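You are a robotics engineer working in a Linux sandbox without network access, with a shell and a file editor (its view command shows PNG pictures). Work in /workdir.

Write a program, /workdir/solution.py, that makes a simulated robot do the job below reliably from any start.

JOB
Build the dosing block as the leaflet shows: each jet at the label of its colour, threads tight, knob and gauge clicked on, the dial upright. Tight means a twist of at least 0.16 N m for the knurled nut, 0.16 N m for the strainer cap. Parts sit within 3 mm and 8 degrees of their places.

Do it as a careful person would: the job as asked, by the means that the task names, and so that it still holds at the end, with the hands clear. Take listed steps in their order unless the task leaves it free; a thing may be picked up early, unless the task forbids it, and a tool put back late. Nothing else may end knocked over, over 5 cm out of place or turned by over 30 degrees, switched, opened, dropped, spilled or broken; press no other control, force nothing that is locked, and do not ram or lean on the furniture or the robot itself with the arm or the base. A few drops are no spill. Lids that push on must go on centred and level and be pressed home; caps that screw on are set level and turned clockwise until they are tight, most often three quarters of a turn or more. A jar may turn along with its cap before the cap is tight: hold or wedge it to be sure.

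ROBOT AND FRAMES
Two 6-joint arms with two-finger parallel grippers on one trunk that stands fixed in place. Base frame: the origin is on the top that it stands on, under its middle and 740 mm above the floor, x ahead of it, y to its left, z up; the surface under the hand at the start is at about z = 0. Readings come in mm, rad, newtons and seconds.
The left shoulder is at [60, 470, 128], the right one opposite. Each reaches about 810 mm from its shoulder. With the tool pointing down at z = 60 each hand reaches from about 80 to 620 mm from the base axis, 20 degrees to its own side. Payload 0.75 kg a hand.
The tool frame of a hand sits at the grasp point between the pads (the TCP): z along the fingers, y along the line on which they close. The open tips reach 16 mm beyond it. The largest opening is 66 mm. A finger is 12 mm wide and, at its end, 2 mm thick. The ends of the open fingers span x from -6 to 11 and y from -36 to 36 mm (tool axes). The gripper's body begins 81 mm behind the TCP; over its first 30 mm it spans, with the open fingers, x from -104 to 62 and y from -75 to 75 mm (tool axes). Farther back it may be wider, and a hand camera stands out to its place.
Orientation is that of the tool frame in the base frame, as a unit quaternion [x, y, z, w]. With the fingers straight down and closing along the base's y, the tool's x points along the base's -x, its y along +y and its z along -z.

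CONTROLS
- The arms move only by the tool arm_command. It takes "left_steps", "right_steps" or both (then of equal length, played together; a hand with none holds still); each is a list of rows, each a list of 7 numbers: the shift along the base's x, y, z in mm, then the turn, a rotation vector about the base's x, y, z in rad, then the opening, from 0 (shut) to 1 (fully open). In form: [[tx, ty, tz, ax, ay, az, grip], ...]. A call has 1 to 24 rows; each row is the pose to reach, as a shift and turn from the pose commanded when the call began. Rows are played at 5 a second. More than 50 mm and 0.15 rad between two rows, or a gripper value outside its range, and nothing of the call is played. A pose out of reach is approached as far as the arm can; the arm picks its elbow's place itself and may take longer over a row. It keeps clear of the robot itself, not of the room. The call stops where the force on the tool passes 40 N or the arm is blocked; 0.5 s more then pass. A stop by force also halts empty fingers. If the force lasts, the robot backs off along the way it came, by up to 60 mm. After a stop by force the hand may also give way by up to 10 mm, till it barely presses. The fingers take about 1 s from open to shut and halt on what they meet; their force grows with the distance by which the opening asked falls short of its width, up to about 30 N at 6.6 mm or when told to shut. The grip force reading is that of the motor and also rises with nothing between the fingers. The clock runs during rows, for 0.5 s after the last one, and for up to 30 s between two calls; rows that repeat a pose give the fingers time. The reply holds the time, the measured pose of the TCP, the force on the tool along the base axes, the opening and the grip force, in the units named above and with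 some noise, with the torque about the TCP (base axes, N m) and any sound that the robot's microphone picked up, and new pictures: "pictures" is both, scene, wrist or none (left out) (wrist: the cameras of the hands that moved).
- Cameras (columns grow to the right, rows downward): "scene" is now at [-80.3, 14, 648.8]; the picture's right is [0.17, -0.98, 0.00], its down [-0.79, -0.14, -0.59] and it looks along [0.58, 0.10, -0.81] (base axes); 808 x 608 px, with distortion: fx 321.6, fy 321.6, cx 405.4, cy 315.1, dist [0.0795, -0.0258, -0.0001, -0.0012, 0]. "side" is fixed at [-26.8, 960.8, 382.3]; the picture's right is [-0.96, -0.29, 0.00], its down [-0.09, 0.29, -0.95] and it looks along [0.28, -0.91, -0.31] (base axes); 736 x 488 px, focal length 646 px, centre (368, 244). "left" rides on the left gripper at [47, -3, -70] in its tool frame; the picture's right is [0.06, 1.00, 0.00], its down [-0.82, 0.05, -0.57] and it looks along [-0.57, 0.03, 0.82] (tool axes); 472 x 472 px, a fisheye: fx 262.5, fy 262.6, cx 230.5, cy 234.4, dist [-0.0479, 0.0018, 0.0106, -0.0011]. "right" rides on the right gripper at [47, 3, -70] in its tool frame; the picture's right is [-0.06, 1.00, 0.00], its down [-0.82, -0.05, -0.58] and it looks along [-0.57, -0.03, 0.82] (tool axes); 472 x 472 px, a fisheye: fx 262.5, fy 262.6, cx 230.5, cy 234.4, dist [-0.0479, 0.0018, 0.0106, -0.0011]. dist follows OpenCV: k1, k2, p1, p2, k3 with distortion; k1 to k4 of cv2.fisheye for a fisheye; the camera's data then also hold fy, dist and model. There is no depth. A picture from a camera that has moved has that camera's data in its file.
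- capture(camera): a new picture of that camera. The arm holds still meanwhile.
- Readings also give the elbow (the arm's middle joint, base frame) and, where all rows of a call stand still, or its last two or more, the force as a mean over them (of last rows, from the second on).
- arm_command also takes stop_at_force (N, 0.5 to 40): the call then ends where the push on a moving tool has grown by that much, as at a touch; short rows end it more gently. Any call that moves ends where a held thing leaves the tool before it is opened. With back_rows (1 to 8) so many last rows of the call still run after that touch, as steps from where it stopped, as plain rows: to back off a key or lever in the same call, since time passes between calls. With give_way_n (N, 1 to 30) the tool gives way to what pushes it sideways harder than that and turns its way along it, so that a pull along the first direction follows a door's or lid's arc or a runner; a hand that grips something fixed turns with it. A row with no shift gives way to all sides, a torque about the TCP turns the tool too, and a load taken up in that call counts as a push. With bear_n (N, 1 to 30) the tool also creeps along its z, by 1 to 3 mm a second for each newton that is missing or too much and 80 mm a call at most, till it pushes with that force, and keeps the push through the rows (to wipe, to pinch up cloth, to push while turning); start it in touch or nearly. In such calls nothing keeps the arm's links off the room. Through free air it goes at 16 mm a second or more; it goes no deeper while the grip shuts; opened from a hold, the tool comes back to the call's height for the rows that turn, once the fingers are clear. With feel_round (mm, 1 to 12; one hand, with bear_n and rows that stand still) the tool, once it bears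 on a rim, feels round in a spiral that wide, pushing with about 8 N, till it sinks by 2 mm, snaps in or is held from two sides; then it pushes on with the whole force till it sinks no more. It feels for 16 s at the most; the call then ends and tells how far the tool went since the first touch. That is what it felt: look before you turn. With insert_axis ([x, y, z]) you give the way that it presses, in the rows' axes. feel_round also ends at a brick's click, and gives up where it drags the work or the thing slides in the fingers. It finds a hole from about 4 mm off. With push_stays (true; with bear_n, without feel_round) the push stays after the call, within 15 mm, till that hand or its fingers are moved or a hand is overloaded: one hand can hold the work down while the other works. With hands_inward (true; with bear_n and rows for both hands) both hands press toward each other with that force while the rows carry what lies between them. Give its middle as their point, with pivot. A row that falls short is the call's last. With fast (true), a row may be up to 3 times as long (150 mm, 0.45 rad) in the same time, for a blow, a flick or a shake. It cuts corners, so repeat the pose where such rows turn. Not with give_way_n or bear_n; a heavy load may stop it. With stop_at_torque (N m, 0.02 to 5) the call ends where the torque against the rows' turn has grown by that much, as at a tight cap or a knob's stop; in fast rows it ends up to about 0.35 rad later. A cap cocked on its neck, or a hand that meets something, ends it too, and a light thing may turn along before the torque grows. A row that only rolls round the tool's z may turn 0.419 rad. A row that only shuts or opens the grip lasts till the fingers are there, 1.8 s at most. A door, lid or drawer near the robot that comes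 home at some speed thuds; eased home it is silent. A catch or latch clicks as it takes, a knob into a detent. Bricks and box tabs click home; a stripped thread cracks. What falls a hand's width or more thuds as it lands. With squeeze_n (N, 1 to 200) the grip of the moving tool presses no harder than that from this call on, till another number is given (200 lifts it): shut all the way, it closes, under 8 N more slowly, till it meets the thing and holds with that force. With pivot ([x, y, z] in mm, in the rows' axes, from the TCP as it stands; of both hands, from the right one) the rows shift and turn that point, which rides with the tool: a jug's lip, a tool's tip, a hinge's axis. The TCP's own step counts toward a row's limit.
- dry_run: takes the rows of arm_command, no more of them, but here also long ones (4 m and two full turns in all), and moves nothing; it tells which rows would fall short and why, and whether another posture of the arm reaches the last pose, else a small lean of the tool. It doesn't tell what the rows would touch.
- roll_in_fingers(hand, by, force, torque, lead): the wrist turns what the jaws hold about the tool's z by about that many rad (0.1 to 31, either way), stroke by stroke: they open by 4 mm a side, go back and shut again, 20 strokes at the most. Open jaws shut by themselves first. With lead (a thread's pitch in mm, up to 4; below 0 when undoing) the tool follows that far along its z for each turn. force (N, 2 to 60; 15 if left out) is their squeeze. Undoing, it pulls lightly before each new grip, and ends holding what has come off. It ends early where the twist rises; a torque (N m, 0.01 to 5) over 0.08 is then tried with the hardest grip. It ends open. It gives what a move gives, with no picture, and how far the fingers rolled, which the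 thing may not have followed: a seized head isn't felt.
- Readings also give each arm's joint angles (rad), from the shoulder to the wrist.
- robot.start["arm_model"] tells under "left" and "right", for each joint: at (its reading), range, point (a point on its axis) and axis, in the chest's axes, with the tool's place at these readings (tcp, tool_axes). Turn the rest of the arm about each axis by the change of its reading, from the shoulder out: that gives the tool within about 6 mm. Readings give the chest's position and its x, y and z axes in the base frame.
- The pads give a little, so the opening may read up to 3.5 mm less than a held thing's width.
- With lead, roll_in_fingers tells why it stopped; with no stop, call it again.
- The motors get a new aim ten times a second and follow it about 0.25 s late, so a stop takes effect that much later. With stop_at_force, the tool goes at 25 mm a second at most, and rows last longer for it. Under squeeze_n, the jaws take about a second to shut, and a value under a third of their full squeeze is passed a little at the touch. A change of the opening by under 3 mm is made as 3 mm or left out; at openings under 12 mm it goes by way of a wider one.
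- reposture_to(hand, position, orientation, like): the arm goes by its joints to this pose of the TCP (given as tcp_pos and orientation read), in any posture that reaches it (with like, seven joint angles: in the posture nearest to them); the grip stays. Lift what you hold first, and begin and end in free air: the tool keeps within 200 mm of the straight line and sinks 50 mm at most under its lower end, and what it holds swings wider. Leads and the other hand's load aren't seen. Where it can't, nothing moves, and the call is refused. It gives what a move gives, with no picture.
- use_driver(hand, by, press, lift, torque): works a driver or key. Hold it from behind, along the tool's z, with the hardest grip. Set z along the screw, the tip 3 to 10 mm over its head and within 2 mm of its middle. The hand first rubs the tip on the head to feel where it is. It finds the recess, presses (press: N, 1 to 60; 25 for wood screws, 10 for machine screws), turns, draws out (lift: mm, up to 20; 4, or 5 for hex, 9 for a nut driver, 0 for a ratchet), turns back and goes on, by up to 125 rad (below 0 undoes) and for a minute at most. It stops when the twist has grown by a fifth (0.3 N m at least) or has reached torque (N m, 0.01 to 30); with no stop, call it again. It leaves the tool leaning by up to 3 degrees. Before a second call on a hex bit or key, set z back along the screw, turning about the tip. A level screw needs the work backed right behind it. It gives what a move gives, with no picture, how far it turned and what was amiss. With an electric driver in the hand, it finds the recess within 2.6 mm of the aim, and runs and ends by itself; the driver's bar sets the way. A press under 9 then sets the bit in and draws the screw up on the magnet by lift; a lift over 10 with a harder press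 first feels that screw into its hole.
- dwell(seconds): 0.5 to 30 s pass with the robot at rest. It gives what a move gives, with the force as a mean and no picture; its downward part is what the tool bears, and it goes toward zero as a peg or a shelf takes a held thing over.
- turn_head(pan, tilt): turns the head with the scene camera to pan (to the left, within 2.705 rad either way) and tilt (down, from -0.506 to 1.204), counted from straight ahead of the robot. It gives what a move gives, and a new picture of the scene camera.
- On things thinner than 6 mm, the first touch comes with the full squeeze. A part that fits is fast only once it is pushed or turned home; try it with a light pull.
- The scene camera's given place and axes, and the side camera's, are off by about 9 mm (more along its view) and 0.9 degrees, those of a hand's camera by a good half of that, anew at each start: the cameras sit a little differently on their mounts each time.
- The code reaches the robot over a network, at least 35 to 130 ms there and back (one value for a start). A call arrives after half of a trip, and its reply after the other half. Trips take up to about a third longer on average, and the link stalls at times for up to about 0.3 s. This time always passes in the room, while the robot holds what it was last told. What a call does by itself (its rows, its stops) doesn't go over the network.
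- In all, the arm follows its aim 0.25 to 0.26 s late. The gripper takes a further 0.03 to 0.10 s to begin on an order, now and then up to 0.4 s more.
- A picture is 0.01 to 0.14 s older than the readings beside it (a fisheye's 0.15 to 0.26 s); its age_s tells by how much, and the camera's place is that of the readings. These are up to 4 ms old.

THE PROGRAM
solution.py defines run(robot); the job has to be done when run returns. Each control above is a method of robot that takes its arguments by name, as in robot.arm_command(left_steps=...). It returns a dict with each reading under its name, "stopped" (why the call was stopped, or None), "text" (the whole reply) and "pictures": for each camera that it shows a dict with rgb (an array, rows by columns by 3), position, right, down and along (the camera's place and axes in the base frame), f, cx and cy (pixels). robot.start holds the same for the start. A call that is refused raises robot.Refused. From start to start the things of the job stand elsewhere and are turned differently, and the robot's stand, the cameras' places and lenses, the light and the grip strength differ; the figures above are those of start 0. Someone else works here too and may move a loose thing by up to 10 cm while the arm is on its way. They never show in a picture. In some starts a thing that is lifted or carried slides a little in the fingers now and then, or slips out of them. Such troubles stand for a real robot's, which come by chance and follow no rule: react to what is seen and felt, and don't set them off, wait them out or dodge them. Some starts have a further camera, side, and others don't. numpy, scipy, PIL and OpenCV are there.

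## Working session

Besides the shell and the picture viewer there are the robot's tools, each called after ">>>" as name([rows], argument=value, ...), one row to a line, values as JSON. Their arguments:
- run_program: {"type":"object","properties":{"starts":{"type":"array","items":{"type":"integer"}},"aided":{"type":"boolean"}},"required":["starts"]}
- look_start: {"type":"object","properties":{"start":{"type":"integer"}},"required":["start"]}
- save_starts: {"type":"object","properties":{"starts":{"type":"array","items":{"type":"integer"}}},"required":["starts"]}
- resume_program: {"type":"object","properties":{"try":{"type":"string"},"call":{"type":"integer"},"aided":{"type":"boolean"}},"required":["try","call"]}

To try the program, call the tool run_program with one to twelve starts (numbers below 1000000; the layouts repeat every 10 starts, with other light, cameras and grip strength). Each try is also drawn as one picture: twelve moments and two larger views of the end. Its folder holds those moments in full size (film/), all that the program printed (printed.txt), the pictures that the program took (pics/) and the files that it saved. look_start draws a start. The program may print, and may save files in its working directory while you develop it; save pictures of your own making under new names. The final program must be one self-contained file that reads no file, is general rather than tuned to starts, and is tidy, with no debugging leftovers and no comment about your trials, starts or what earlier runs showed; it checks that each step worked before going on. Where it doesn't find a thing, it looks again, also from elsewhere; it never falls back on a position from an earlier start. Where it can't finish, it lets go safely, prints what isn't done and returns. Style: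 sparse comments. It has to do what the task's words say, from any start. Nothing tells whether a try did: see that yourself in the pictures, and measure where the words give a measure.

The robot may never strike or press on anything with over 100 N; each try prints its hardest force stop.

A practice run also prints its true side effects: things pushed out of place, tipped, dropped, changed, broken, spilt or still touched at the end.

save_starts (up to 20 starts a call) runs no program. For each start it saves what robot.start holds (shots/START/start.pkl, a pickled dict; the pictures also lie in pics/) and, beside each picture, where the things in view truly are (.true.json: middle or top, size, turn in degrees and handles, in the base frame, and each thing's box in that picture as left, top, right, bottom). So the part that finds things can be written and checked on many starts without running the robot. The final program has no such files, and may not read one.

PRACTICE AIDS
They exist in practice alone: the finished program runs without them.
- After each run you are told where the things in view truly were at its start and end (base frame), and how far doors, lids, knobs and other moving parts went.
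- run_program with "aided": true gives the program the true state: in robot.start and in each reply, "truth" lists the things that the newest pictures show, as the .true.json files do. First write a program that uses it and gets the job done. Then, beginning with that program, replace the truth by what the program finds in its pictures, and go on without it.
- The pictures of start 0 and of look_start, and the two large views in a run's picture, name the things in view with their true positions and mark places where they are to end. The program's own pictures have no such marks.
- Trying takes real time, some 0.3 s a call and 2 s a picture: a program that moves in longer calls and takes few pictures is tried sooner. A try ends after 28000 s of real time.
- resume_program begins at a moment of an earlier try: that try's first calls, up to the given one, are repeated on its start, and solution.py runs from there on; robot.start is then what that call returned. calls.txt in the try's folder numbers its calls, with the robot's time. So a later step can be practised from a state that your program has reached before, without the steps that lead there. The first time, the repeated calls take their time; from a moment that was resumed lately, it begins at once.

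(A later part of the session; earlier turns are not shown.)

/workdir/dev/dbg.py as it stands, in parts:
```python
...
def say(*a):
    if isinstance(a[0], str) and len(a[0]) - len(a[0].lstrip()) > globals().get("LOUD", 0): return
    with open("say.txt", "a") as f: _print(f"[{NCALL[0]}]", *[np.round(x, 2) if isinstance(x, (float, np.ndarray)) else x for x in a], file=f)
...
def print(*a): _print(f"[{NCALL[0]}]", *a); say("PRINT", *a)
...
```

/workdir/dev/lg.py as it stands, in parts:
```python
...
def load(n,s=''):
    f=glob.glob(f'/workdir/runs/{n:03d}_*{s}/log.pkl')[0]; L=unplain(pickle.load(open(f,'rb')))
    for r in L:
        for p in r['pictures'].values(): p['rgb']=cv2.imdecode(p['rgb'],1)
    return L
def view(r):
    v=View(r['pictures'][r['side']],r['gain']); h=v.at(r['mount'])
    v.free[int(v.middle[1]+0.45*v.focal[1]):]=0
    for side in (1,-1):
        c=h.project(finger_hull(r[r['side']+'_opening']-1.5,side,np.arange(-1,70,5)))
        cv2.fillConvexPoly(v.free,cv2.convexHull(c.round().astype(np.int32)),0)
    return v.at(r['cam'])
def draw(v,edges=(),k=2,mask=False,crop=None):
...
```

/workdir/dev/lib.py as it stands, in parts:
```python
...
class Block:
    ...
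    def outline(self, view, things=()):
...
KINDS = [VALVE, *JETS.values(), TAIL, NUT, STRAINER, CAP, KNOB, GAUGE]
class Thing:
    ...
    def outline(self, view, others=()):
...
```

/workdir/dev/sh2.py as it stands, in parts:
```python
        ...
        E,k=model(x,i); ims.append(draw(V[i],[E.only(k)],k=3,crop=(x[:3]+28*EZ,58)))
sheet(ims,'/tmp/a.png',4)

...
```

>>> run_program(starts=[20,21,22,23,24,25,26,27,28,29], aided=true)

```text
start 20: the program ran to its end; ended at 1740 s after 1162 calls; force stops 0; side effects: none; picture: runs/021_start20/film.png
truly, at the start (base frame, mm): dosing block middle [315.0, 106.0, 30.0], turned -166.0 degrees; check valve middle [405.0, 417.0, 17.0], turned -90.0 degrees; green jet middle [330.0, 293.0, 13.0], turned -90.0 degrees; hose tail middle [223.0, 487.0, 22.0], turned 121.0 degrees; check valve middle [405.0, 355.0, 17.0], turned -90.0 degrees; blue jet middle [292.0, 442.0, 13.0], turned 66.0 degrees; hose tail middle [161.0, 328.0, 22.0], turned 124.0 degrees; check valve middle [405.0, 293.0, 17.0], turned -90.0 degrees; red jet middle [318.0, 372.0, 13.0], turned 178.0 degrees; hose tail middle [170.0, 262.0, 22.0], turned 39.0 degrees; mesh strainer middle [330.0, -115.0, 24.0], turned -90.0 degrees; knurled nut middle [405.0, -107.0, 23.0], turned -90.0 degrees; knurled nut middle [405.0, -175.0, 23.0], turned -90.0 degrees; knurled nut middle [405.0, -243.0, 23.0], turned -90.0 degrees; strainer cap middle [337.0, -205.0, 26.0], turned -4.0 degrees; flow knob middle [227.0, -142.0, 15.0], turned 34.0 degrees
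truly, at the end (base frame, mm): dosing block middle [315.0, 106.0, 30.0], turned -166.0 degrees; check valve middle [251.0, 54.0, 59.0], turned 150.0 degrees; green jet middle [396.0, 89.0, 74.0], turned -77.0 degrees; hose tail middle [396.0, 89.0, 94.0], turned 89.0 degrees; check valve middle [324.0, 71.0, 59.0], turned -150.0 degrees; blue jet middle [324.0, 71.0, 74.0], turned 64.0 degrees; hose tail middle [251.0, 54.0, 94.0], turned 49.0 degrees; check valve middle [396.0, 89.0, 59.0], turned -93.0 degrees; red jet middle [251.0, 54.0, 74.0], turned 87.0 degrees; hose tail middle [324.0, 71.0, 94.0], turned 23.0 degrees; mesh strainer middle [379.0, 159.0, 58.0], turned 55.0 degrees; knurled nut middle [324.0, 71.0, 71.0], turned 14.0 degrees; knurled nut middle [251.0, 53.0, 71.0], turned -96.0 degrees; knurled nut middle [396.0, 90.0, 71.0], turned 96.0 degrees; strainer cap middle [379.0, 159.0, 64.0], turned 123.0 degrees; flow knob middle [306.0, 141.0, 49.0], turned -102.0 degrees
[1162] calls 1162 real 1797 cpu 87 sim 1740.0

start 21: the program ran to its end; ended at 1796 s after 1227 calls; force stops 0; side effects: none; picture: runs/021_start21/film.png
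truly, at the start (base frame, mm): dosing block middle [376.0, 101.0, 30.0], turned -95.0 degrees; check valve middle [405.0, 417.0, 17.0], turned -90.0 degrees; green jet middle [330.0, 293.0, 13.0], turned -90.0 degrees; hose tail middle [237.0, 403.0, 26.0], turned -178.0 degrees; check valve middle [405.0, 355.0, 17.0], turned -90.0 degrees; blue jet middle [305.0, 441.0, 13.0], turned -155.0 degrees; hose tail middle [283.0, 337.0, 26.0], turned 102.0 degrees; check valve middle [405.0, 293.0, 17.0], turned -90.0 degrees; red jet middle [282.0, 381.0, 13.0], turned 159.0 degrees; hose tail middle [225.0, 318.0, 26.0], turned 86.0 degrees; mesh strainer middle [330.0, -115.0, 24.0], turned -90.0 degrees; knurled nut middle [405.0, -107.0, 23.0], turned -90.0 degrees; knurled nut middle [405.0, -175.0, 23.0], turned -90.0 degrees; knurled nut middle [405.0, -243.0, 23.0], turned -90.0 degrees; strainer cap middle [339.0, -180.0, 26.0], turned -19.0 degrees; flow knob middle [185.0, -113.0, 11.0], turned 101.0 degrees
truly, at the end (base frame, mm): dosing block middle [375.0, 101.0, 30.0], turned -95.0 degrees; check valve middle [411.0, 99.0, 59.0], turned -110.0 degrees; green jet middle [418.0, 173.0, 74.0], turned -34.0 degrees; hose tail middle [404.0, 24.0, 94.0], turned 132.0 degrees; check valve middle [405.0, 24.0, 59.0], turned -142.0 degrees; blue jet middle [411.0, 98.0, 74.0], turned -100.0 degrees; hose tail middle [417.0, 172.0, 94.0], turned 171.0 degrees; check valve middle [418.0, 173.0, 59.0], turned -20.0 degrees; red jet middle [405.0, 24.0, 74.0], turned 154.0 degrees; hose tail middle [412.0, 99.0, 94.0], turned 111.0 degrees; mesh strainer middle [346.0, 179.0, 58.0], turned -48.0 degrees; knurled nut middle [417.0, 173.0, 71.0], turned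 35.0 degrees; knurled nut middle [405.0, 24.0, 71.0], turned -24.0 degrees; knurled nut middle [411.0, 99.0, 71.0], turned 22.0 degrees; strainer cap middle [346.0, 179.0, 64.0], turned -75.0 degrees; flow knob middle [340.0, 104.0, 49.0], turned -40.0 degrees
[814] attempt 1: the mesh strainer is not where it was seen
[1227] calls 1227 real 1769 cpu 129 sim 1796.4

start 22: the program ran to its end; ended at 2284 s after 1345 calls; force stops 0; side effects: none; picture: runs/021_start22/film.png
truly, at the start (base frame, mm): dosing block middle [307.0, 100.0, 30.0], turned -163.0 degrees; check valve middle [405.0, 417.0, 17.0], turned -90.0 degrees; green jet middle [330.0, 293.0, 13.0], turned -90.0 degrees; hose tail middle [300.0, 398.0, 26.0], turned -173.0 degrees; check valve middle [405.0, 355.0, 17.0], turned -90.0 degrees; blue jet middle [276.0, 487.0, 9.0], turned -107.0 degrees; hose tail middle [182.0, 244.0, 22.0], turned -142.0 degrees; check valve middle [405.0, 293.0, 17.0], turned -90.0 degrees; red jet middle [330.0, 355.0, 13.0], turned -90.0 degrees; hose tail middle [167.0, 348.0, 22.0], turned 13.0 degrees; mesh strainer middle [330.0, -115.0, 24.0], turned -90.0 degrees; knurled nut middle [405.0, -107.0, 23.0], turned -90.0 degrees; knurled nut middle [405.0, -175.0, 23.0], turned -90.0 degrees; knurled nut middle [405.0, -243.0, 23.0], turned -90.0 degrees; strainer cap middle [322.0, -202.0, 26.0], turned -104.0 degrees; flow knob middle [259.0, -155.0, 15.0], turned 25.0 degrees
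truly, at the end (base frame, mm): dosing block middle [306.0, 101.0, 30.0], turned -162.0 degrees; check valve middle [388.0, 89.0, 59.0], turned -87.0 degrees; green jet middle [388.0, 89.0, 74.0], turned -58.0 degrees; hose tail middle [317.0, 67.0, 94.0], turned 144.0 degrees; check valve middle [317.0, 66.0, 59.0], turned -132.0 degrees; blue jet middle [317.0, 67.0, 74.0], turned -166.0 degrees; hose tail middle [388.0, 88.0, 94.0], turned -80.0 degrees; check valve middle [246.0, 44.0, 59.0], turned -179.0 degrees; red jet middle [246.0, 44.0, 74.0], turned -176.0 degrees; hose tail middle [245.0, 44.0, 94.0], turned -60.0 degrees; mesh strainer middle [367.0, 157.0, 58.0], turned 92.0 degrees; knurled nut middle [317.0, 66.0, 71.0], turned -33.0 degrees; knurled nut middle [245.0, 44.0, 71.0], turned -81.0 degrees; knurled nut middle [388.0, 89.0, 71.0], turned 27.0 degrees; strainer cap middle [367.0, 158.0, 64.0], turned 6.0 degrees; flow knob middle [259.0, -155.0, 15.0], turned 25.0 degrees
[1063] attempt 1: the gauge is not where it was seen
[1085] attempt 2: the gauge is not where it was seen
[1102] attempt 3: the gauge is not where it was seen
[1123] attempt 4: the gauge is not where it was seen
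[1140] attempt 5: the gauge is not where it was seen
[1185] attempt 6: the gauge is not where it was seen
[1201] attempt 7: the gauge is not where it was seen
[1247] attempt 8: the gauge is not where it was seen
[1293] attempt 9: the gauge is not where it was seen
[1339] attempt 10: the gauge is not where it was seen
[1339] not done: gauge, flow knob
[1345] calls 1345 real 2375 cpu 318 sim 2283.7

start 23: the program ran to its end; ended at 2420 s after 1339 calls; force stops 0; side effects: none; picture: runs/021_start23/film.png
truly, at the start (base frame, mm): dosing block middle [357.0, 150.0, 30.0], turned -85.0 degrees; check valve middle [405.0, 467.0, 17.0], turned -90.0 degrees; green jet middle [330.0, 343.0, 13.0], turned -90.0 degrees; hose tail middle [278.0, 457.0, 26.0], turned 103.0 degrees; check valve middle [405.0, 405.0, 17.0], turned -90.0 degrees; blue jet middle [330.0, 467.0, 13.0], turned -90.0 degrees; hose tail middle [176.0, 299.0, 22.0], turned 102.0 degrees; check valve middle [405.0, 343.0, 17.0], turned -90.0 degrees; red jet middle [327.0, 426.0, 13.0], turned -134.0 degrees; hose tail middle [287.0, 356.0, 26.0], turned 25.0 degrees; mesh strainer middle [330.0, -65.0, 24.0], turned -90.0 degrees; knurled nut middle [405.0, -57.0, 23.0], turned -90.0 degrees; knurled nut middle [405.0, -125.0, 23.0], turned -90.0 degrees; knurled nut middle [405.0, -193.0, 23.0], turned -90.0 degrees; strainer cap middle [345.0, -254.0, 22.0], turned 130.0 degrees; flow knob middle [173.0, -22.0, 11.0], turned 9.0 degrees
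truly, at the end (base frame, mm): dosing block middle [357.0, 150.0, 30.0], turned -85.0 degrees; check valve middle [393.0, 153.0, 59.0], turned -85.0 degrees; green jet middle [386.0, 228.0, 74.0], turned 5.0 degrees; hose tail middle [400.0, 80.0, 94.0], turned 47.0 degrees; check valve middle [386.0, 228.0, 59.0], turned -10.0 degrees; blue jet middle [393.0, 154.0, 74.0], turned -70.0 degrees; hose tail middle [393.0, 154.0, 94.0], turned 151.0 degrees; check valve middle [400.0, 79.0, 59.0], turned -134.0 degrees; red jet middle [400.0, 80.0, 74.0], turned -172.0 degrees; hose tail middle [386.0, 227.0, 94.0], turned 120.0 degrees; mesh strainer middle [315.0, 222.0, 58.0], turned -176.0 degrees; knurled nut middle [393.0, 154.0, 71.0], turned 28.0 degrees; knurled nut middle [386.0, 228.0, 71.0], turned 60.0 degrees; knurled nut middle [400.0, 79.0, 71.0], turned -3.0 degrees; strainer cap middle [314.0, 222.0, 64.0], turned 11.0 degrees; flow knob middle [173.0, -22.0, 11.0], turned 9.0 degrees
[1030] attempt 1: the right arm was stopped on its way
[1072] attempt 2: the right arm was stopped on its way
[1088] attempt 3: the gauge is not where it was seen
[1126] attempt 4: the right arm was stopped on its way
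[1165] attempt 5: the right arm was stopped on its way
[1183] attempt 6: the gauge is not where it was seen
[1223] attempt 7: the right arm was stopped on its way
[1261] attempt 8: the right arm was stopped on its way
[1299] attempt 9: the right arm was stopped on its way
[1337] attempt 10: the right arm was stopped on its way
[1337] not done: gauge, flow knob
[1339] calls 1339 real 2528 cpu 455 sim 2419.7

start 24: the program ran to its end; ended at 1771 s after 1200 calls; force stops 0; side effects: none; picture: runs/021_start24/film.png
truly, at the start (base frame, mm): dosing block middle [281.0, 112.0, 30.0], turned -3.0 degrees; check valve middle [405.0, 417.0, 17.0], turned -90.0 degrees; green jet middle [330.0, 293.0, 13.0], turned -90.0 degrees; hose tail middle [240.0, 398.0, 26.0], turned -37.0 degrees; check valve middle [405.0, 355.0, 17.0], turned -90.0 degrees; blue jet middle [316.0, 421.0, 13.0], turned -38.0 degrees; hose tail middle [171.0, 253.0, 22.0], turned 124.0 degrees; check valve middle [405.0, 293.0, 17.0], turned -90.0 degrees; red jet middle [299.0, 330.0, 13.0], turned -50.0 degrees; hose tail middle [180.0, 347.0, 22.0], turned 78.0 degrees; mesh strainer middle [330.0, -115.0, 24.0], turned -90.0 degrees; knurled nut middle [405.0, -107.0, 23.0], turned -90.0 degrees; knurled nut middle [405.0, -175.0, 23.0], turned -90.0 degrees; knurled nut middle [405.0, -243.0, 23.0], turned -90.0 degrees; strainer cap middle [345.0, -226.0, 26.0], turned -172.0 degrees; flow knob middle [233.0, -164.0, 15.0], turned -93.0 degrees
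truly, at the end (base frame, mm): dosing block middle [281.0, 112.0, 30.0], turned -4.0 degrees; check valve middle [209.0, 153.0, 59.0], turned 84.0 degrees; green jet middle [209.0, 152.0, 74.0], turned 117.0 degrees; hose tail middle [358.0, 143.0, 94.0], turned 19.0 degrees; check valve middle [284.0, 148.0, 59.0], turned -6.0 degrees; blue jet middle [284.0, 148.0, 74.0], turned 48.0 degrees; hose tail middle [210.0, 152.0, 94.0], turned -13.0 degrees; check valve middle [358.0, 143.0, 59.0], turned -16.0 degrees; red jet middle [358.0, 143.0, 74.0], turned 38.0 degrees; hose tail middle [284.0, 148.0, 94.0], turned -129.0 degrees; mesh strainer middle [204.0, 81.0, 58.0], turned -140.0 degrees; knurled nut middle [284.0, 148.0, 71.0], turned -177.0 degrees; knurled nut middle [358.0, 144.0, 71.0], turned 140.0 degrees; knurled nut middle [209.0, 153.0, 71.0], turned -147.0 degrees; strainer cap middle [204.0, 81.0, 64.0], turned -142.0 degrees; flow knob middle [279.0, 76.0, 49.0], turned -34.0 degrees
[1200] calls 1200 real 1749 cpu 85 sim 1770.9

start 25: the program ran to its end; ended at 2667 s after 1425 calls; force stops 0; side effects: none; picture: runs/021_start25/film.png
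truly, at the start (base frame, mm): dosing block middle [331.0, 98.0, 30.0], turned -173.0 degrees; check valve middle [404.0, 466.0, 17.0], turned -90.0 degrees; green jet middle [328.0, 343.0, 13.0], turned -90.0 degrees; hose tail middle [254.0, 482.0, 26.0], turned 21.0 degrees; check valve middle [404.0, 404.0, 17.0], turned -91.0 degrees; blue jet middle [330.0, 486.0, 13.0], turned -172.0 degrees; hose tail middle [165.0, 349.0, 22.0], turned 52.0 degrees; check valve middle [403.0, 342.0, 17.0], turned -91.0 degrees; red jet middle [292.0, 398.0, 13.0], turned 37.0 degrees; hose tail middle [248.0, 400.0, 26.0], turned -24.0 degrees; mesh strainer middle [330.0, -65.0, 24.0], turned -90.0 degrees; knurled nut middle [405.0, -57.0, 23.0], turned -90.0 degrees; knurled nut middle [405.0, -125.0, 23.0], turned -90.0 degrees; knurled nut middle [405.0, -193.0, 23.0], turned -90.0 degrees; strainer cap middle [289.0, -262.0, 22.0], turned 105.0 degrees; flow knob middle [175.0, -97.0, 11.0], turned 57.0 degrees
truly, at the end (base frame, mm): dosing block middle [330.0, 100.0, 30.0], turned -172.0 degrees; check valve middle [335.0, 64.0, 59.0], turned 173.0 degrees; green jet middle [410.0, 74.0, 74.0], turned -98.0 degrees; hose tail middle [335.0, 64.0, 94.0], turned -91.0 degrees; check valve middle [261.0, 55.0, 59.0], turned 152.0 degrees; blue jet middle [335.0, 64.0, 74.0], turned 67.0 degrees; hose tail middle [261.0, 54.0, 94.0], turned -44.0 degrees; check valve middle [409.0, 74.0, 59.0], turned -112.0 degrees; red jet middle [261.0, 54.0, 74.0], turned -91.0 degrees; hose tail middle [410.0, 75.0, 94.0], turned -47.0 degrees; mesh strainer middle [400.0, 145.0, 58.0], turned 38.0 degrees; knurled nut middle [409.0, 74.0, 71.0], turned 39.0 degrees;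 knurled nut middle [335.0, 64.0, 71.0], turned -72.0 degrees; knurled nut middle [261.0, 54.0, 71.0], turned -122.0 degrees; strainer cap middle [400.0, 145.0, 64.0], turned 170.0 degrees; flow knob middle [175.0, -97.0, 11.0], turned 57.0 degrees
[136] attempt 1: the check valve is not where it was seen
[938] attempt 1: the strainer cap is not where it was seen
[1098] attempt 1: the gauge is not where it was seen
[1104] attempt 2: the gauge is not where it was seen
[1144] attempt 3: the right arm was stopped on its way
[1182] attempt 4: the right arm was stopped on its way
[1220] attempt 5: the right arm was stopped on its way
[1260] attempt 6: the right arm was stopped on its way
[1299] attempt 7: the right arm was stopped on its way
[1337] attempt 8: the right arm was stopped on its way
[1380] attempt 9: the gauge is not where it was seen
[1423] attempt 10: the right arm was stopped on its way
[1423] not done: gauge, flow knob
[1425] calls 1425 real 2769 cpu 496 sim 2667.3

start 26: the program ran to its end; ended at 1952 s after 1181 calls; force stops 0; side effects: none; picture: runs/021_start26/film.png
truly, at the start (base frame, mm): dosing block middle [273.0, 91.0, 30.0], turned 177.0 degrees; check valve middle [405.0, 417.0, 17.0], turned -90.0 degrees; green jet middle [330.0, 293.0, 13.0], turned -90.0 degrees; hose tail middle [271.0, 383.0, 26.0], turned -166.0 degrees; check valve middle [405.0, 355.0, 17.0], turned -90.0 degrees; blue jet middle [277.0, 481.0, 9.0], turned 145.0 degrees; hose tail middle [180.0, 309.0, 22.0], turned -112.0 degrees; check valve middle [405.0, 293.0, 17.0], turned -90.0 degrees; red jet middle [310.0, 356.0, 13.0], turned 167.0 degrees; hose tail middle [232.0, 292.0, 26.0], turned -143.0 degrees; mesh strainer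 middle [330.0, -115.0, 24.0], turned -90.0 degrees; knurled nut middle [405.0, -107.0, 23.0], turned -90.0 degrees; knurled nut middle [405.0, -175.0, 23.0], turned -90.0 degrees; knurled nut middle [405.0, -243.0, 23.0], turned -90.0 degrees; strainer cap middle [330.0, -225.0, 26.0], turned -90.0 degrees; flow knob middle [163.0, -161.0, 11.0], turned 164.0 degrees
truly, at the end (base frame, mm): dosing block middle [272.0, 93.0, 30.0], turned 176.0 degrees; check valve middle [270.0, 57.0, 59.0], turned -144.0 degrees; green jet middle [345.0, 53.0, 74.0], turned -114.0 degrees; hose tail middle [270.0, 57.0, 94.0], turned 118.0 degrees; check valve middle [195.0, 62.0, 59.0], turned 132.0 degrees; blue jet middle [270.0, 57.0, 74.0], turned 53.0 degrees; hose tail middle [196.0, 62.0, 94.0], turned 141.0 degrees; check valve middle [345.0, 53.0, 59.0], turned -97.0 degrees; red jet middle [195.0, 62.0, 74.0], turned 43.0 degrees; hose tail middle [344.0, 53.0, 94.0], turned -135.0 degrees; mesh strainer middle [349.0, 124.0, 58.0], turned -34.0 degrees; knurled nut middle [270.0, 57.0, 71.0], turned -12.0 degrees; knurled nut middle [195.0, 62.0, 71.0], turned -114.0 degrees; knurled nut middle [344.0, 53.0, 71.0], turned 47.0 degrees; strainer cap middle [349.0, 124.0, 64.0], turned 140.0 degrees; flow knob middle [163.0, -161.0, 11.0], turned 164.0 degrees
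[1024] attempt 1: the gauge is not where it was seen
[1031] attempt 2: the gauge is not where it was seen
[1070] attempt 3: the gauge is not where it was seen
[1075] attempt 4: the gauge is not where it was seen
[1080] attempt 5: the gauge is not where it was seen
[1119] attempt 6: the gauge is not where it was seen
[1124] attempt 7: the gauge is not where it was seen
[1134] attempt 8: the gauge is not where it was seen
[1139] attempt 9: the gauge is not where it was seen
[1178] attempt 10: the gauge is not where it was seen
[1178] not done: gauge, flow knob
[1181] calls 1181 real 2117 cpu 259 sim 1951.7

start 27: the program ran to its end; ended at 1944 s after 1301 calls; force stops 1, the hardest at 50 N; side effects: none; picture: runs/021_start27/film.png
truly, at the start (base frame, mm): dosing block middle [335.0, 78.0, 30.0], turned -86.0 degrees; check valve middle [405.0, 417.0, 17.0], turned -90.0 degrees; green jet middle [330.0, 293.0, 13.0], turned -90.0 degrees; hose tail middle [322.0, 490.0, 22.0], turned 171.0 degrees; check valve middle [405.0, 355.0, 17.0], turned -90.0 degrees; blue jet middle [285.0, 484.0, 9.0], turned -1.0 degrees; hose tail middle [189.0, 317.0, 22.0], turned 14.0 degrees; check valve middle [405.0, 293.0, 17.0], turned -90.0 degrees; red jet middle [304.0, 353.0, 13.0], turned 73.0 degrees; hose tail middle [255.0, 293.0, 26.0], turned -90.0 degrees; mesh strainer middle [330.0, -115.0, 24.0], turned -90.0 degrees; knurled nut middle [405.0, -107.0, 23.0], turned -90.0 degrees; knurled nut middle [405.0, -175.0, 23.0], turned -90.0 degrees; knurled nut middle [405.0, -243.0, 23.0], turned -90.0 degrees; strainer cap middle [348.0, -169.0, 26.0], turned -170.0 degrees; flow knob middle [160.0, -157.0, 11.0], turned -144.0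 degrees
truly, at the end (base frame, mm): dosing block middle [334.0, 79.0, 30.0], turned -85.0 degrees; check valve middle [377.0, 7.0, 59.0], turned -130.0 degrees; green jet middle [363.0, 157.0, 74.0], turned -1.0 degrees; hose tail middle [370.0, 83.0, 94.0], turned 172.0 degrees; check valve middle [370.0, 82.0, 59.0], turned -70.0 degrees; blue jet middle [370.0, 82.0, 74.0], turned 139.0 degrees; hose tail middle [376.0, 7.0, 94.0], turned 19.0 degrees; check valve middle [363.0, 157.0, 59.0], turned -30.0 degrees; red jet middle [376.0, 7.0, 74.0], turned 49.0 degrees; hose tail middle [363.0, 157.0, 94.0], turned -16.0 degrees; mesh strainer middle [292.0, 150.0, 58.0], turned 170.0 degrees; knurled nut middle [363.0, 157.0, 71.0], turned 85.0 degrees; knurled nut middle [370.0, 82.0, 71.0], turned 45.0 degrees; knurled nut middle [377.0, 7.0, 71.0], turned -17.0 degrees; strainer cap middle [291.0, 150.0, 64.0], turned 57.0 degrees; flow knob middle [298.0, 76.0, 49.0], turned 122.0 degrees
[186] attempt 1: the green jet has shifted in the fingers
[243] attempt 1: the left arm was stopped on its way
[430] attempt 1: the hose tail is not where it was seen
[1301] calls 1301 real 1986 cpu 160 sim 1943.5

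start 28: the program ran to its end; ended at 2474 s after 1348 calls; force stops 0; side effects: none; picture: runs/021_start28/film.png
truly, at the start (base frame, mm): dosing block middle [346.0, 94.0, 30.0], turned -94.0 degrees; check valve middle [405.0, 417.0, 17.0], turned -90.0 degrees; green jet middle [330.0, 293.0, 13.0], turned -90.0 degrees; hose tail middle [226.0, 473.0, 22.0], turned 104.0 degrees; check valve middle [405.0, 355.0, 17.0], turned -90.0 degrees; blue jet middle [282.0, 494.0, 9.0], turned 56.0 degrees; hose tail middle [165.0, 293.0, 22.0], turned -27.0 degrees; check valve middle [405.0, 293.0, 17.0], turned -90.0 degrees; red jet middle [277.0, 402.0, 13.0], turned -84.0 degrees; hose tail middle [192.0, 343.0, 22.0], turned 73.0 degrees; mesh strainer middle [330.0, -115.0, 24.0], turned -90.0 degrees; knurled nut middle [405.0, -107.0, 23.0], turned -90.0 degrees; knurled nut middle [405.0, -175.0, 23.0], turned -90.0 degrees; knurled nut middle [405.0, -243.0, 23.0], turned -90.0 degrees; strainer cap middle [93.0, -224.0, 22.0], turned 78.0 degrees; flow knob middle [179.0, -109.0, 11.0], turned 154.0 degrees
truly, at the end (base frame, mm): dosing block middle [345.0, 95.0, 30.0], turned -94.0 degrees; check valve middle [386.0, 167.0, 59.0], turned -33.0 degrees; green jet middle [386.0, 167.0, 74.0], turned -5.0 degrees; hose tail middle [376.0, 18.0, 94.0], turned 38.0 degrees; check valve middle [381.0, 93.0, 59.0], turned -95.0 degrees; blue jet middle [380.0, 93.0, 74.0], turned 51.0 degrees; hose tail middle [380.0, 93.0, 94.0], turned 13.0 degrees; check valve middle [376.0, 17.0, 59.0], turned -124.0 degrees; red jet middle [376.0, 18.0, 74.0], turned -112.0 degrees; hose tail middle [386.0, 168.0, 94.0], turned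 159.0 degrees; mesh strainer middle [314.0, 172.0, 58.0], turned 97.0 degrees; knurled nut middle [376.0, 18.0, 71.0], turned -57.0 degrees; knurled nut middle [381.0, 93.0, 71.0], turned 22.0 degrees; knurled nut middle [386.0, 167.0, 71.0], turned 45.0 degrees; strainer cap middle [314.0, 172.0, 64.0], turned -17.0 degrees; flow knob middle [179.0, -109.0, 11.0], turned 154.0 degrees
[267] attempt 1: the red jet has shifted in the fingers
[1123] attempt 1: no gauge is to be found within reach
[1170] attempt 2: no gauge is to be found within reach
[1216] attempt 3: no gauge is to be found within reach
[1262] attempt 4: no gauge is to be found within reach
[1309] attempt 5: no gauge is to be found within reach
[1348] attempt 6: the left arm cannot reach there
[1348] attempt 7: the left arm cannot reach there
[1348] attempt 8: the left arm cannot reach there
[1348] attempt 9: the left arm cannot reach there
[1348] attempt 10: the left arm cannot reach there
[1348] not done: gauge, flow knob
[1348] calls 1348 real 2603 cpu 435 sim 2473.6

start 29: the program ran to its end; ended at 1175 s after 757 calls; force stops 0; side effects: none; picture: runs/021_start29/film.png
truly, at the start (base frame, mm): dosing block middle [301.0, 109.0, 30.0], turned 6.0 degrees; check valve middle [405.0, 417.0, 17.0], turned -90.0 degrees; green jet middle [330.0, 293.0, 13.0], turned -90.0 degrees; hose tail middle [190.0, 461.0, 22.0], turned -71.0 degrees; check valve middle [405.0, 355.0, 17.0], turned -90.0 degrees; blue jet middle [319.0, 450.0, 13.0], turned 54.0 degrees; hose tail middle [173.0, 352.0, 22.0], turned -101.0 degrees; check valve middle [405.0, 293.0, 17.0], turned -90.0 degrees; red jet middle [330.0, 355.0, 13.0], turned -90.0 degrees; hose tail middle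 [162.0, 304.0, 22.0], turned 169.0 degrees; mesh strainer middle [330.0, -115.0, 24.0], turned -90.0 degrees; knurled nut middle [405.0, -107.0, 23.0], turned -90.0 degrees; knurled nut middle [405.0, -175.0, 23.0], turned -90.0 degrees; knurled nut middle [405.0, -243.0, 23.0], turned -90.0 degrees; strainer cap middle [110.0, -205.0, 22.0], turned 110.0 degrees; flow knob middle [151.0, -101.0, 11.0], turned 87.0 degrees
truly, at the end (base frame, mm): dosing block middle [301.0, 109.0, 30.0], turned 6.0 degrees; check valve middle [223.0, 136.0, 59.0], turned 83.0 degrees; green jet middle [223.0, 136.0, 74.0], turned 113.0 degrees; hose tail middle [190.0, 461.0, 22.0], turned -71.0 degrees; check valve middle [372.0, 153.0, 59.0], turned -37.0 degrees; blue jet middle [297.0, 144.0, 74.0], turned 135.0 degrees; hose tail middle [297.0, 144.0, 94.0], turned 11.0 degrees; check valve middle [297.0, 144.0, 59.0], turned 7.0 degrees; red jet middle [372.0, 153.0, 74.0], turned -27.0 degrees; hose tail middle [224.0, 136.0, 94.0], turned 27.0 degrees; mesh strainer middle [330.0, -115.0, 24.0], turned -90.0 degrees; knurled nut middle [405.0, -107.0, 23.0], turned -90.0 degrees; knurled nut middle [405.0, -175.0, 23.0], turned -90.0 degrees; knurled nut middle [405.0, -243.0, 23.0], turned -90.0 degrees; strainer cap middle [110.0, -205.0, 22.0], turned 110.0 degrees; flow knob middle [151.0, -101.0, 11.0], turned 87.0 degrees
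[420] attempt 1: the fingers missed the hose tail
[497] attempt 2: the fingers missed the hose tail
[574] attempt 3: the fingers missed the hose tail
[578] attempt 4: the hose tail is not where it was seen
[605] attempt 5: the hose tail is not where it was seen
[633] attempt 6: the hose tail is not where it was seen
[677] attempt 7: no hose tail is to be found within reach
[707] attempt 8: the hose tail is not where it was seen
[725] attempt 9: the hose tail is not where it was seen
[754] attempt 10: the hose tail is not where it was seen
[754] not done: hose tail, knurled nut, knurled nut, knurled nut, mesh strainer, strainer cap, gauge, flow knob
[757] calls 757 real 1077 cpu 184 sim 1174.7
```

```bash
cd /workdir/dev; cat > t3.py <<'E'
from lg import *
import lib; lib.VERBOSE=False
ims=[]
for st in range(20,30):
    L=load(21,f'start{st}')
    G=[(r['n'],t) for r in L for t in r.get('truth',[]) if 'gauge' in t['name']]
    if G: print(st,G[0][0],{k:v for k,v in G[0][1].items() if k in('centre','yaw','tilt')},G[-1][0],G[-1][1]['centre'],G[-1][1].get('yaw'))
    else: print(st,'none')
    print('   ',sorted({t['name'] for r in L for t in r.get('truth',[])}-{k.name for k in KINDS}))
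E
python t3.py; grep -a "gauge" ../runs/021_start22/say.txt | cut -c1-260 | head -20
```

```text
20 none
    ['dosing block']
21 none
    ['dosing block']
22 none
    ['dosing block']
23 none
    ['dosing block']
24 none
    ['dosing block']
25 none
    ['dosing block']
26 none
    ['dosing block']
27 none
    ['dosing block']
28 none
    ['dosing block']
29 none
    ['dosing block']
[49]  observed [('knurled nut', 400, -247, 20, 1.0, 0.0), ('knurled nut', 400, -179, 22, 0.94, 0.0), ('strainer cap', 315, -206, 27, 0.84, 0.0), ('flow knob', 252, -158, 15, 0.78, 0.0), ('gauge', 48, -171, 21, 0.66, 0.0)]
[51] loose [('hose tail', 177, 240, 2), ('red jet', 327, 349, 2), ('green jet', 327, 286, 2), ('blue jet', 275, 482, 4), ('check valve', 403, 411, 6), ('check valve', 403, 284, 2), ('check valve', 403, 348, 3), ('hose tail', 298, 393, 5), ('knurled nut', 398, 
[1030]  observed [('gauge', 49, -173, 18, 0.84, 0.0)]
[1030] seen gauge [  48.87 -171.98   -1.36] 1.72 0.86 -49.09
[1063] PRINT attempt 1: the gauge is not where it was seen
[1077]  observed [('gauge', 129, -88, 16, 0.66, 0.8)]
[1083]  observed [('gauge', 128, -79, 19, 0.77, 0.0)]
[1083] seen gauge [128.66 -78.08   0.92] 2.32 0.77 -62.64
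[1085] PRINT attempt 2: the gauge is not where it was seen
[1093]  observed [('flow knob', 252, -161, 14, 0.88, 0.0), ('gauge', 136, -79, 12, 0.65, 0.8)]
[1099]  observed [('gauge', 128, -80, 19, 0.75, 0.0)]
[1099] seen gauge [128.55 -80.54  -0.09] 1.78 0.77 -62.02
[1102] PRINT attempt 3: the gauge is not where it was seen
[1115]  observed [('gauge', 130, -82, 30, 0.71, 3.1)]
[1121]  observed [('gauge', 128, -80, 20, 0.68, 0.0)]
[1121] seen gauge [128.87 -79.34   1.41] 1.24 0.7 -62.35
[1123] PRINT attempt 4: the gauge is not where it was seen
[1133]  observed [('gauge', 131, -81, 20, 0.64, 0.0)]
[1140] PRINT attempt 5: the gauge is not where it was seen
[1179]  observed [('gauge', 131, -81, 22, 0.73, 0.0)]
```

```bash
cd /workdir/dev; for s in 20 21 23 24 25 26 27 28; do echo == $s; grep -aE "seen gauge|PLACED gauge|observed.*'gauge'" ../runs/021_start$s/say.txt | sed -E "s/\('(kn|st|fl|me|ch|ho|re|gr|bl)[^)]*\),? ?//g" | cut -c1-150 | head -7; done; cat > t3.py <<'E'
from lg import *
import lib; lib.VERBOSE=False
ims=[]
for a in sys.argv[2:]:
    st,cs=a.split(':'); L=load(int(sys.argv[1]),f'start{st}')
    for c in cs.split(','):
        r=[r for r in L if r['n']>=int(c) and 'cam' in r][0]; v=view(r)
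        th=[Thing([k for k in KINDS if k.name==n][0],p) for n,p in r.get('things',[])]
        im=draw(v,[t.outline(v) for t in th],k=1); cv2.putText(im,f"{st}:{r['n']} {r['side']} {r['tool'].p.round()}",(5,15),0,.5,(255,255,0),1); ims.append(im)
while len(ims)%4: ims.append(ims[0]*0)
cv2.imwrite('/tmp/a.png',np.vstack([np.hstack(ims[i:i+4]) for i in range(0,len(ims),4)])[...,::-1])
E
mv t3.py sh3.py; python sh3.py 21 22:1030,1083,1084,1099 26:1020,1024,1028,1031
```

```text
== 20
[50]  observed [('gauge', 133, -185, 22, 0.6, 0.0)]
[404]  observed [('gauge', 126, -182, 23, 0.66, 0.0)]
[555]  observed [('gauge', 126, -181, 23, 0.68, 0.0)]
[700]  observed [('gauge', 126, -182, 23, 0.67, 0.0)]
[837]  observed [('gauge', 126, -181, 24, 0.68, 0.0)]
[909]  observed [('gauge', 126, -182, 23, 0.64, 0.0)]
[1014]  observed [('gauge', 132, -185, 20, 0.69, 0.0)]
== 21
[49]  observed [('gauge', 181, -287, 21, 0.59, 0.0)]
[1069]  observed [('gauge', 183, -290, 20, 0.74, 0.0)]
[1069] seen gauge [ 182.89 -289.65    1.37] 0.2 0.76 -72.63
[1101]  observed [('gauge', 202, 10, 20, 0.9, 0.0)]
[1101] seen gauge [201.93   9.6    0.6 ] 0.55 0.9 -62.77
[1144] PLACED gauge 0.71 [ 0.22 -1.08  0.97 -1.38 -0.79  2.86]
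== 23
[879]  observed [('gauge', 263, -225, 25, 0.72, 0.0), ]
[881]  observed [('gauge', 263, -224, 24, 0.72, 0.0)]
[1022]  observed [('gauge', 262, -224, 24, 0.71, 0.0)]
[1022] seen gauge [ 261.48 -224.73    5.72] 1.73 0.7 -38.1
[1085]  observed [('gauge', 345, 73, 50, 0.65, 0.8)]
[1179]  observed [('gauge', 580, 194, 19, 0.69, 0.7)]
== 24
[888]  observed [('gauge', 249, -254, 24, 0.65, 0.0)]
[1040]  observed [('gauge', 248, -254, 25, 0.83, 0.0)]
[1040] seen gauge [ 247.47 -254.97    6.07] 1.46 0.84 -149.13
[1072]  observed [('gauge', 134, -83, 20, 0.61, 0.0)]
[1072] seen gauge [133.54 -82.18   1.33] 0.61 0.63 -120.44
[1074]  observed [('gauge', 134, -83, 20, 0.7, 0.0)]
[1074] seen gauge [134.77 -82.93   1.2 ] 1.64 0.71 -120.59
== 25
[1095]  observed [('gauge', 428, 107, 49, 0.7, 0.9)]
[1101]  observed [('gauge', 572, 74, 17, 0.67, 0.9)]
[1374]  observed [('gauge', 256, -167, 27, 0.72, 3.1)]
== 26
[1021]  observed [('gauge', 253, -215, 26, 0.69, 0.0)]
[1029]  observed [('gauge', 252, -215, 28, 0.62, 0.0)]
[1067]  observed [('gauge', 251, -216, 29, 0.61, 0.0)]
[1073]  observed [('gauge', 251, -215, 24, 0.69, 0.0)]
[1078]  observed [('gauge', 251, -215, 25, 0.64, 0.0)]
[1116]  observed [('gauge', 250, -205, 20, 0.68, 0.8)]
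[1122]  observed [('gauge', 252, -214, 23, 0.61, 0.0)]
== 27
[1132]  observed [('gauge', 280, -266, 24, 0.63, 0.0)]
[1135]  observed [('gauge', 280, -267, 23, 0.83, 0.0)]
[1135] seen gauge [ 279.79 -266.84    4.35] 0.17 0.85 119.12
[1164]  observed [('gauge', 193, 7, 19, 0.72, 0.0)]
[1164] seen gauge [192.83   6.52   0.12] 0.39 0.7 153.25
[1167]  observed [('gauge', 193, 6, 20, 0.74, 0.0)]
[1167] seen gauge [193.6    5.16   1.32] 1.38 0.75 151.19
== 28
[1346]  observed [('gauge', 252, -229, 28, 0.72, 3.1)]
```

View /tmp/a.png

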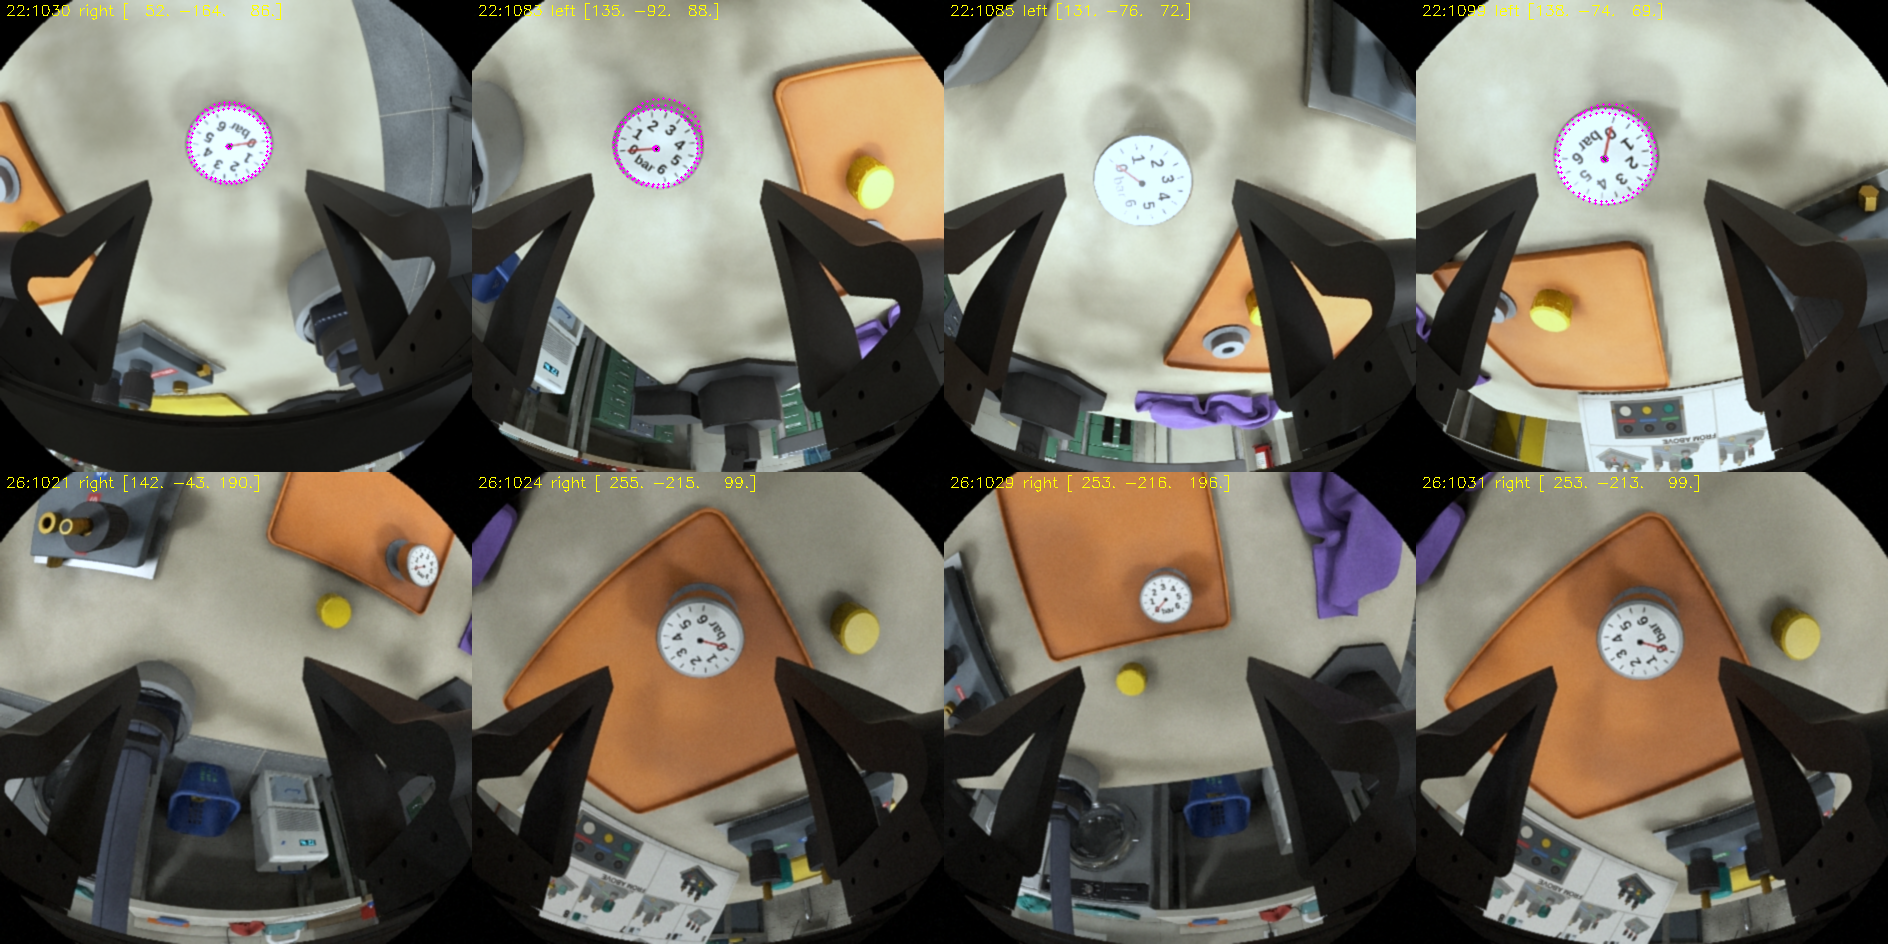

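```bash
cd /workdir/dev; cat > rg.sh <<'E'
# rg.sh run start from to
awk -F'[][]' -v a=$3 -v b=$4 '$2+0>=a && $2+0<=b' /workdir/runs/$(printf %03d $1)_start$2/say.txt | cut -c1-${5:-200}
E
echo 27; bash rg.sh 21 27 170 250; echo 28;  bash rg.sh 21 28 250 300; echo 29; bash rg.sh 21 29 398 430
```

```text
27
[170] held [0.66, 0.8, 0.34, 0.32] [ 1.4  -0.05 18.21] moved [ -1.56  -0.05  -6.48  -0.01 -21.88  -0.  ] axis [ 22.92  -0.01 -52.52]
[170] spot [180.    93.39   1.  ] [0. 0. 1.] -1.15
[175] held [0.73, 0.74, 0.71, 0.08] [ 1.51 -0.04 18.12] moved [ 0.1   0.01 -0.09 -0.04 -0.   -0.  ] axis [ 22.92  -0.05 -52.51]
[175]  observed []
[186] put down [179.45  94.     6.8 ] [ 0.04 -0.41 57.3 ]
[186] PRINT attempt 1: the green jet has shifted in the fingers
[190]  observed [('green jet', 177, 101, 9, 0.77, 0.0)]
[190] seen green jet [176.57 101.15   0.42] 0.37 0.82 -0.0
[197] gripped 16.5 [ 2.59 -0.42 24.72] short -0.28
[202] held [0.71, 0.86, 0.65, 0.33] [ 1.6   0.19 24.93] moved [-0.99  0.19  0.21  0.11 -4.03  0.  ] axis [  3.64   0.11 -57.18]
[202] block 0.84 0.56 [-0.57 -0.12 -0.19 -0.44  0.4   0.17]
[212] foot [ 0.75  0.28 -0.32] True drag 3.8
[212] checkpoint 3
[219] block 0.83 0.61 [-0.08  0.02 -0.13  0.07 -0.13 -0.04]
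[219] PLACED green jet 0.78 [ 1.07  0.18  0.86  0.3   0.29 -0.  ]
[219] checkpoint 4
[222]  observed []
[224]  observed [('hose tail', 255, 291, 24, 0.89, 0.0)]
[227]  observed [('hose tail', 254, 289, 25, 0.87, 0.0), ('flow knob', 155, -160, 12, 0.85, 0.0), ('hose tail', 188, 312, 23, 0.79, 0.0)]
[230]  observed [('red jet', 304, 346, 11, 1.0, 0.0), ('blue jet', 292, 479, 10, 0.79, 1.5)]
[233]  observed [('blue jet', 287, 479, 11, 0.87, 1.6), ('hose tail', 324, 483, 24, 0.72, 0.0)]
[233] seen blue jet [286.9  470.2   11.28] 92.7 0.88 -1.82
[235]  observed [('blue jet', 288, 479, 9, 0.89, 1.6), ('hose tail', 324, 484, 24, 0.71, 0.0)]
[235] seen blue jet [287.3  470.21   9.72] 92.12 0.83 -1.17
[239] leaned look 0.82 [0.04 0.22 1.34] 39.68
[243] STOPPED stopped in row 1 (left hand): the force on the tool passed its limit at 50 N (the readings are from after the stop); the commanded pose is now the measured one
[243] PRINT attempt 1: the left arm was stopped on its way
[247]  observed [('blue jet', 248, 478, 9, 0.87, 1.6), ('hose tail', 297, 484, 23, 0.79, 0.0)]
[247] seen blue jet [248.18 469.43   9.54] 92.26 0.83 0.75
28
[254] held [0.67, 0.76, 0.61, 0.15] [ 0.99 -0.2  19.9 ] moved [-0.22  0.1   0.3  -0.1  -0.02 -0.  ] axis [ 17.73  -0.21 -54.49]
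[254]  observed []
[267] put down [167.    96.86   7.11] [-0.2   0.34 57.3 ]
[267] PRINT attempt 1: the red jet has shifted in the fingers
[271]  observed [('red jet', 166, 101, 8, 0.91, 0.0)]
[271] seen red jet [165.68 101.16  -1.41] 1.56 0.89 0.01
[277] gripped 16.5 [ 1.61 -0.33 24.61] short -0.39
[282] held [0.63, 0.86, 0.48, 0.36] [ 1.85  0.18 26.05] moved [ 0.24  0.18  1.44  0.03  2.94 -0.  ] axis [ -4.01   0.03 -57.16]
[282] block 0.86 0.53 [-0.22 -0.12 -0.79  0.23 -0.3  -0.04]
[295] foot [ 0.65  0.33 -1.4 ] True drag 2.0
[295] checkpoint 5
29
[398] SHORT
[399] SHORT
[400] SHORT
[401] SHORT
[402] SHORT
[403] SHORT
[404] SHORT
[405] SHORT
[406] SHORT
[407] SHORT
[408] SHORT
[409] SHORT
[410] SHORT
[411] SHORT
[412] SHORT
[413] SHORT
[414] SHORT
[415] SHORT
[416] SHORT
[417] SHORT
[418] SHORT
[419] SHORT
[420] SHORT
[420] gripped 24.3 [ 1.17  1.69 42.43] short 9.43
[420] PRINT attempt 1: the fingers missed the hose tail
[424]  observed [('hose tail', 194, 466, 23, 0.88, 0.0)]
[424] seen hose tail [193.61 465.81   1.57] 0.23 0.9 -0.0
[427] SHORT
[428] SHORT
[429] SHORT
[430] SHORT
```

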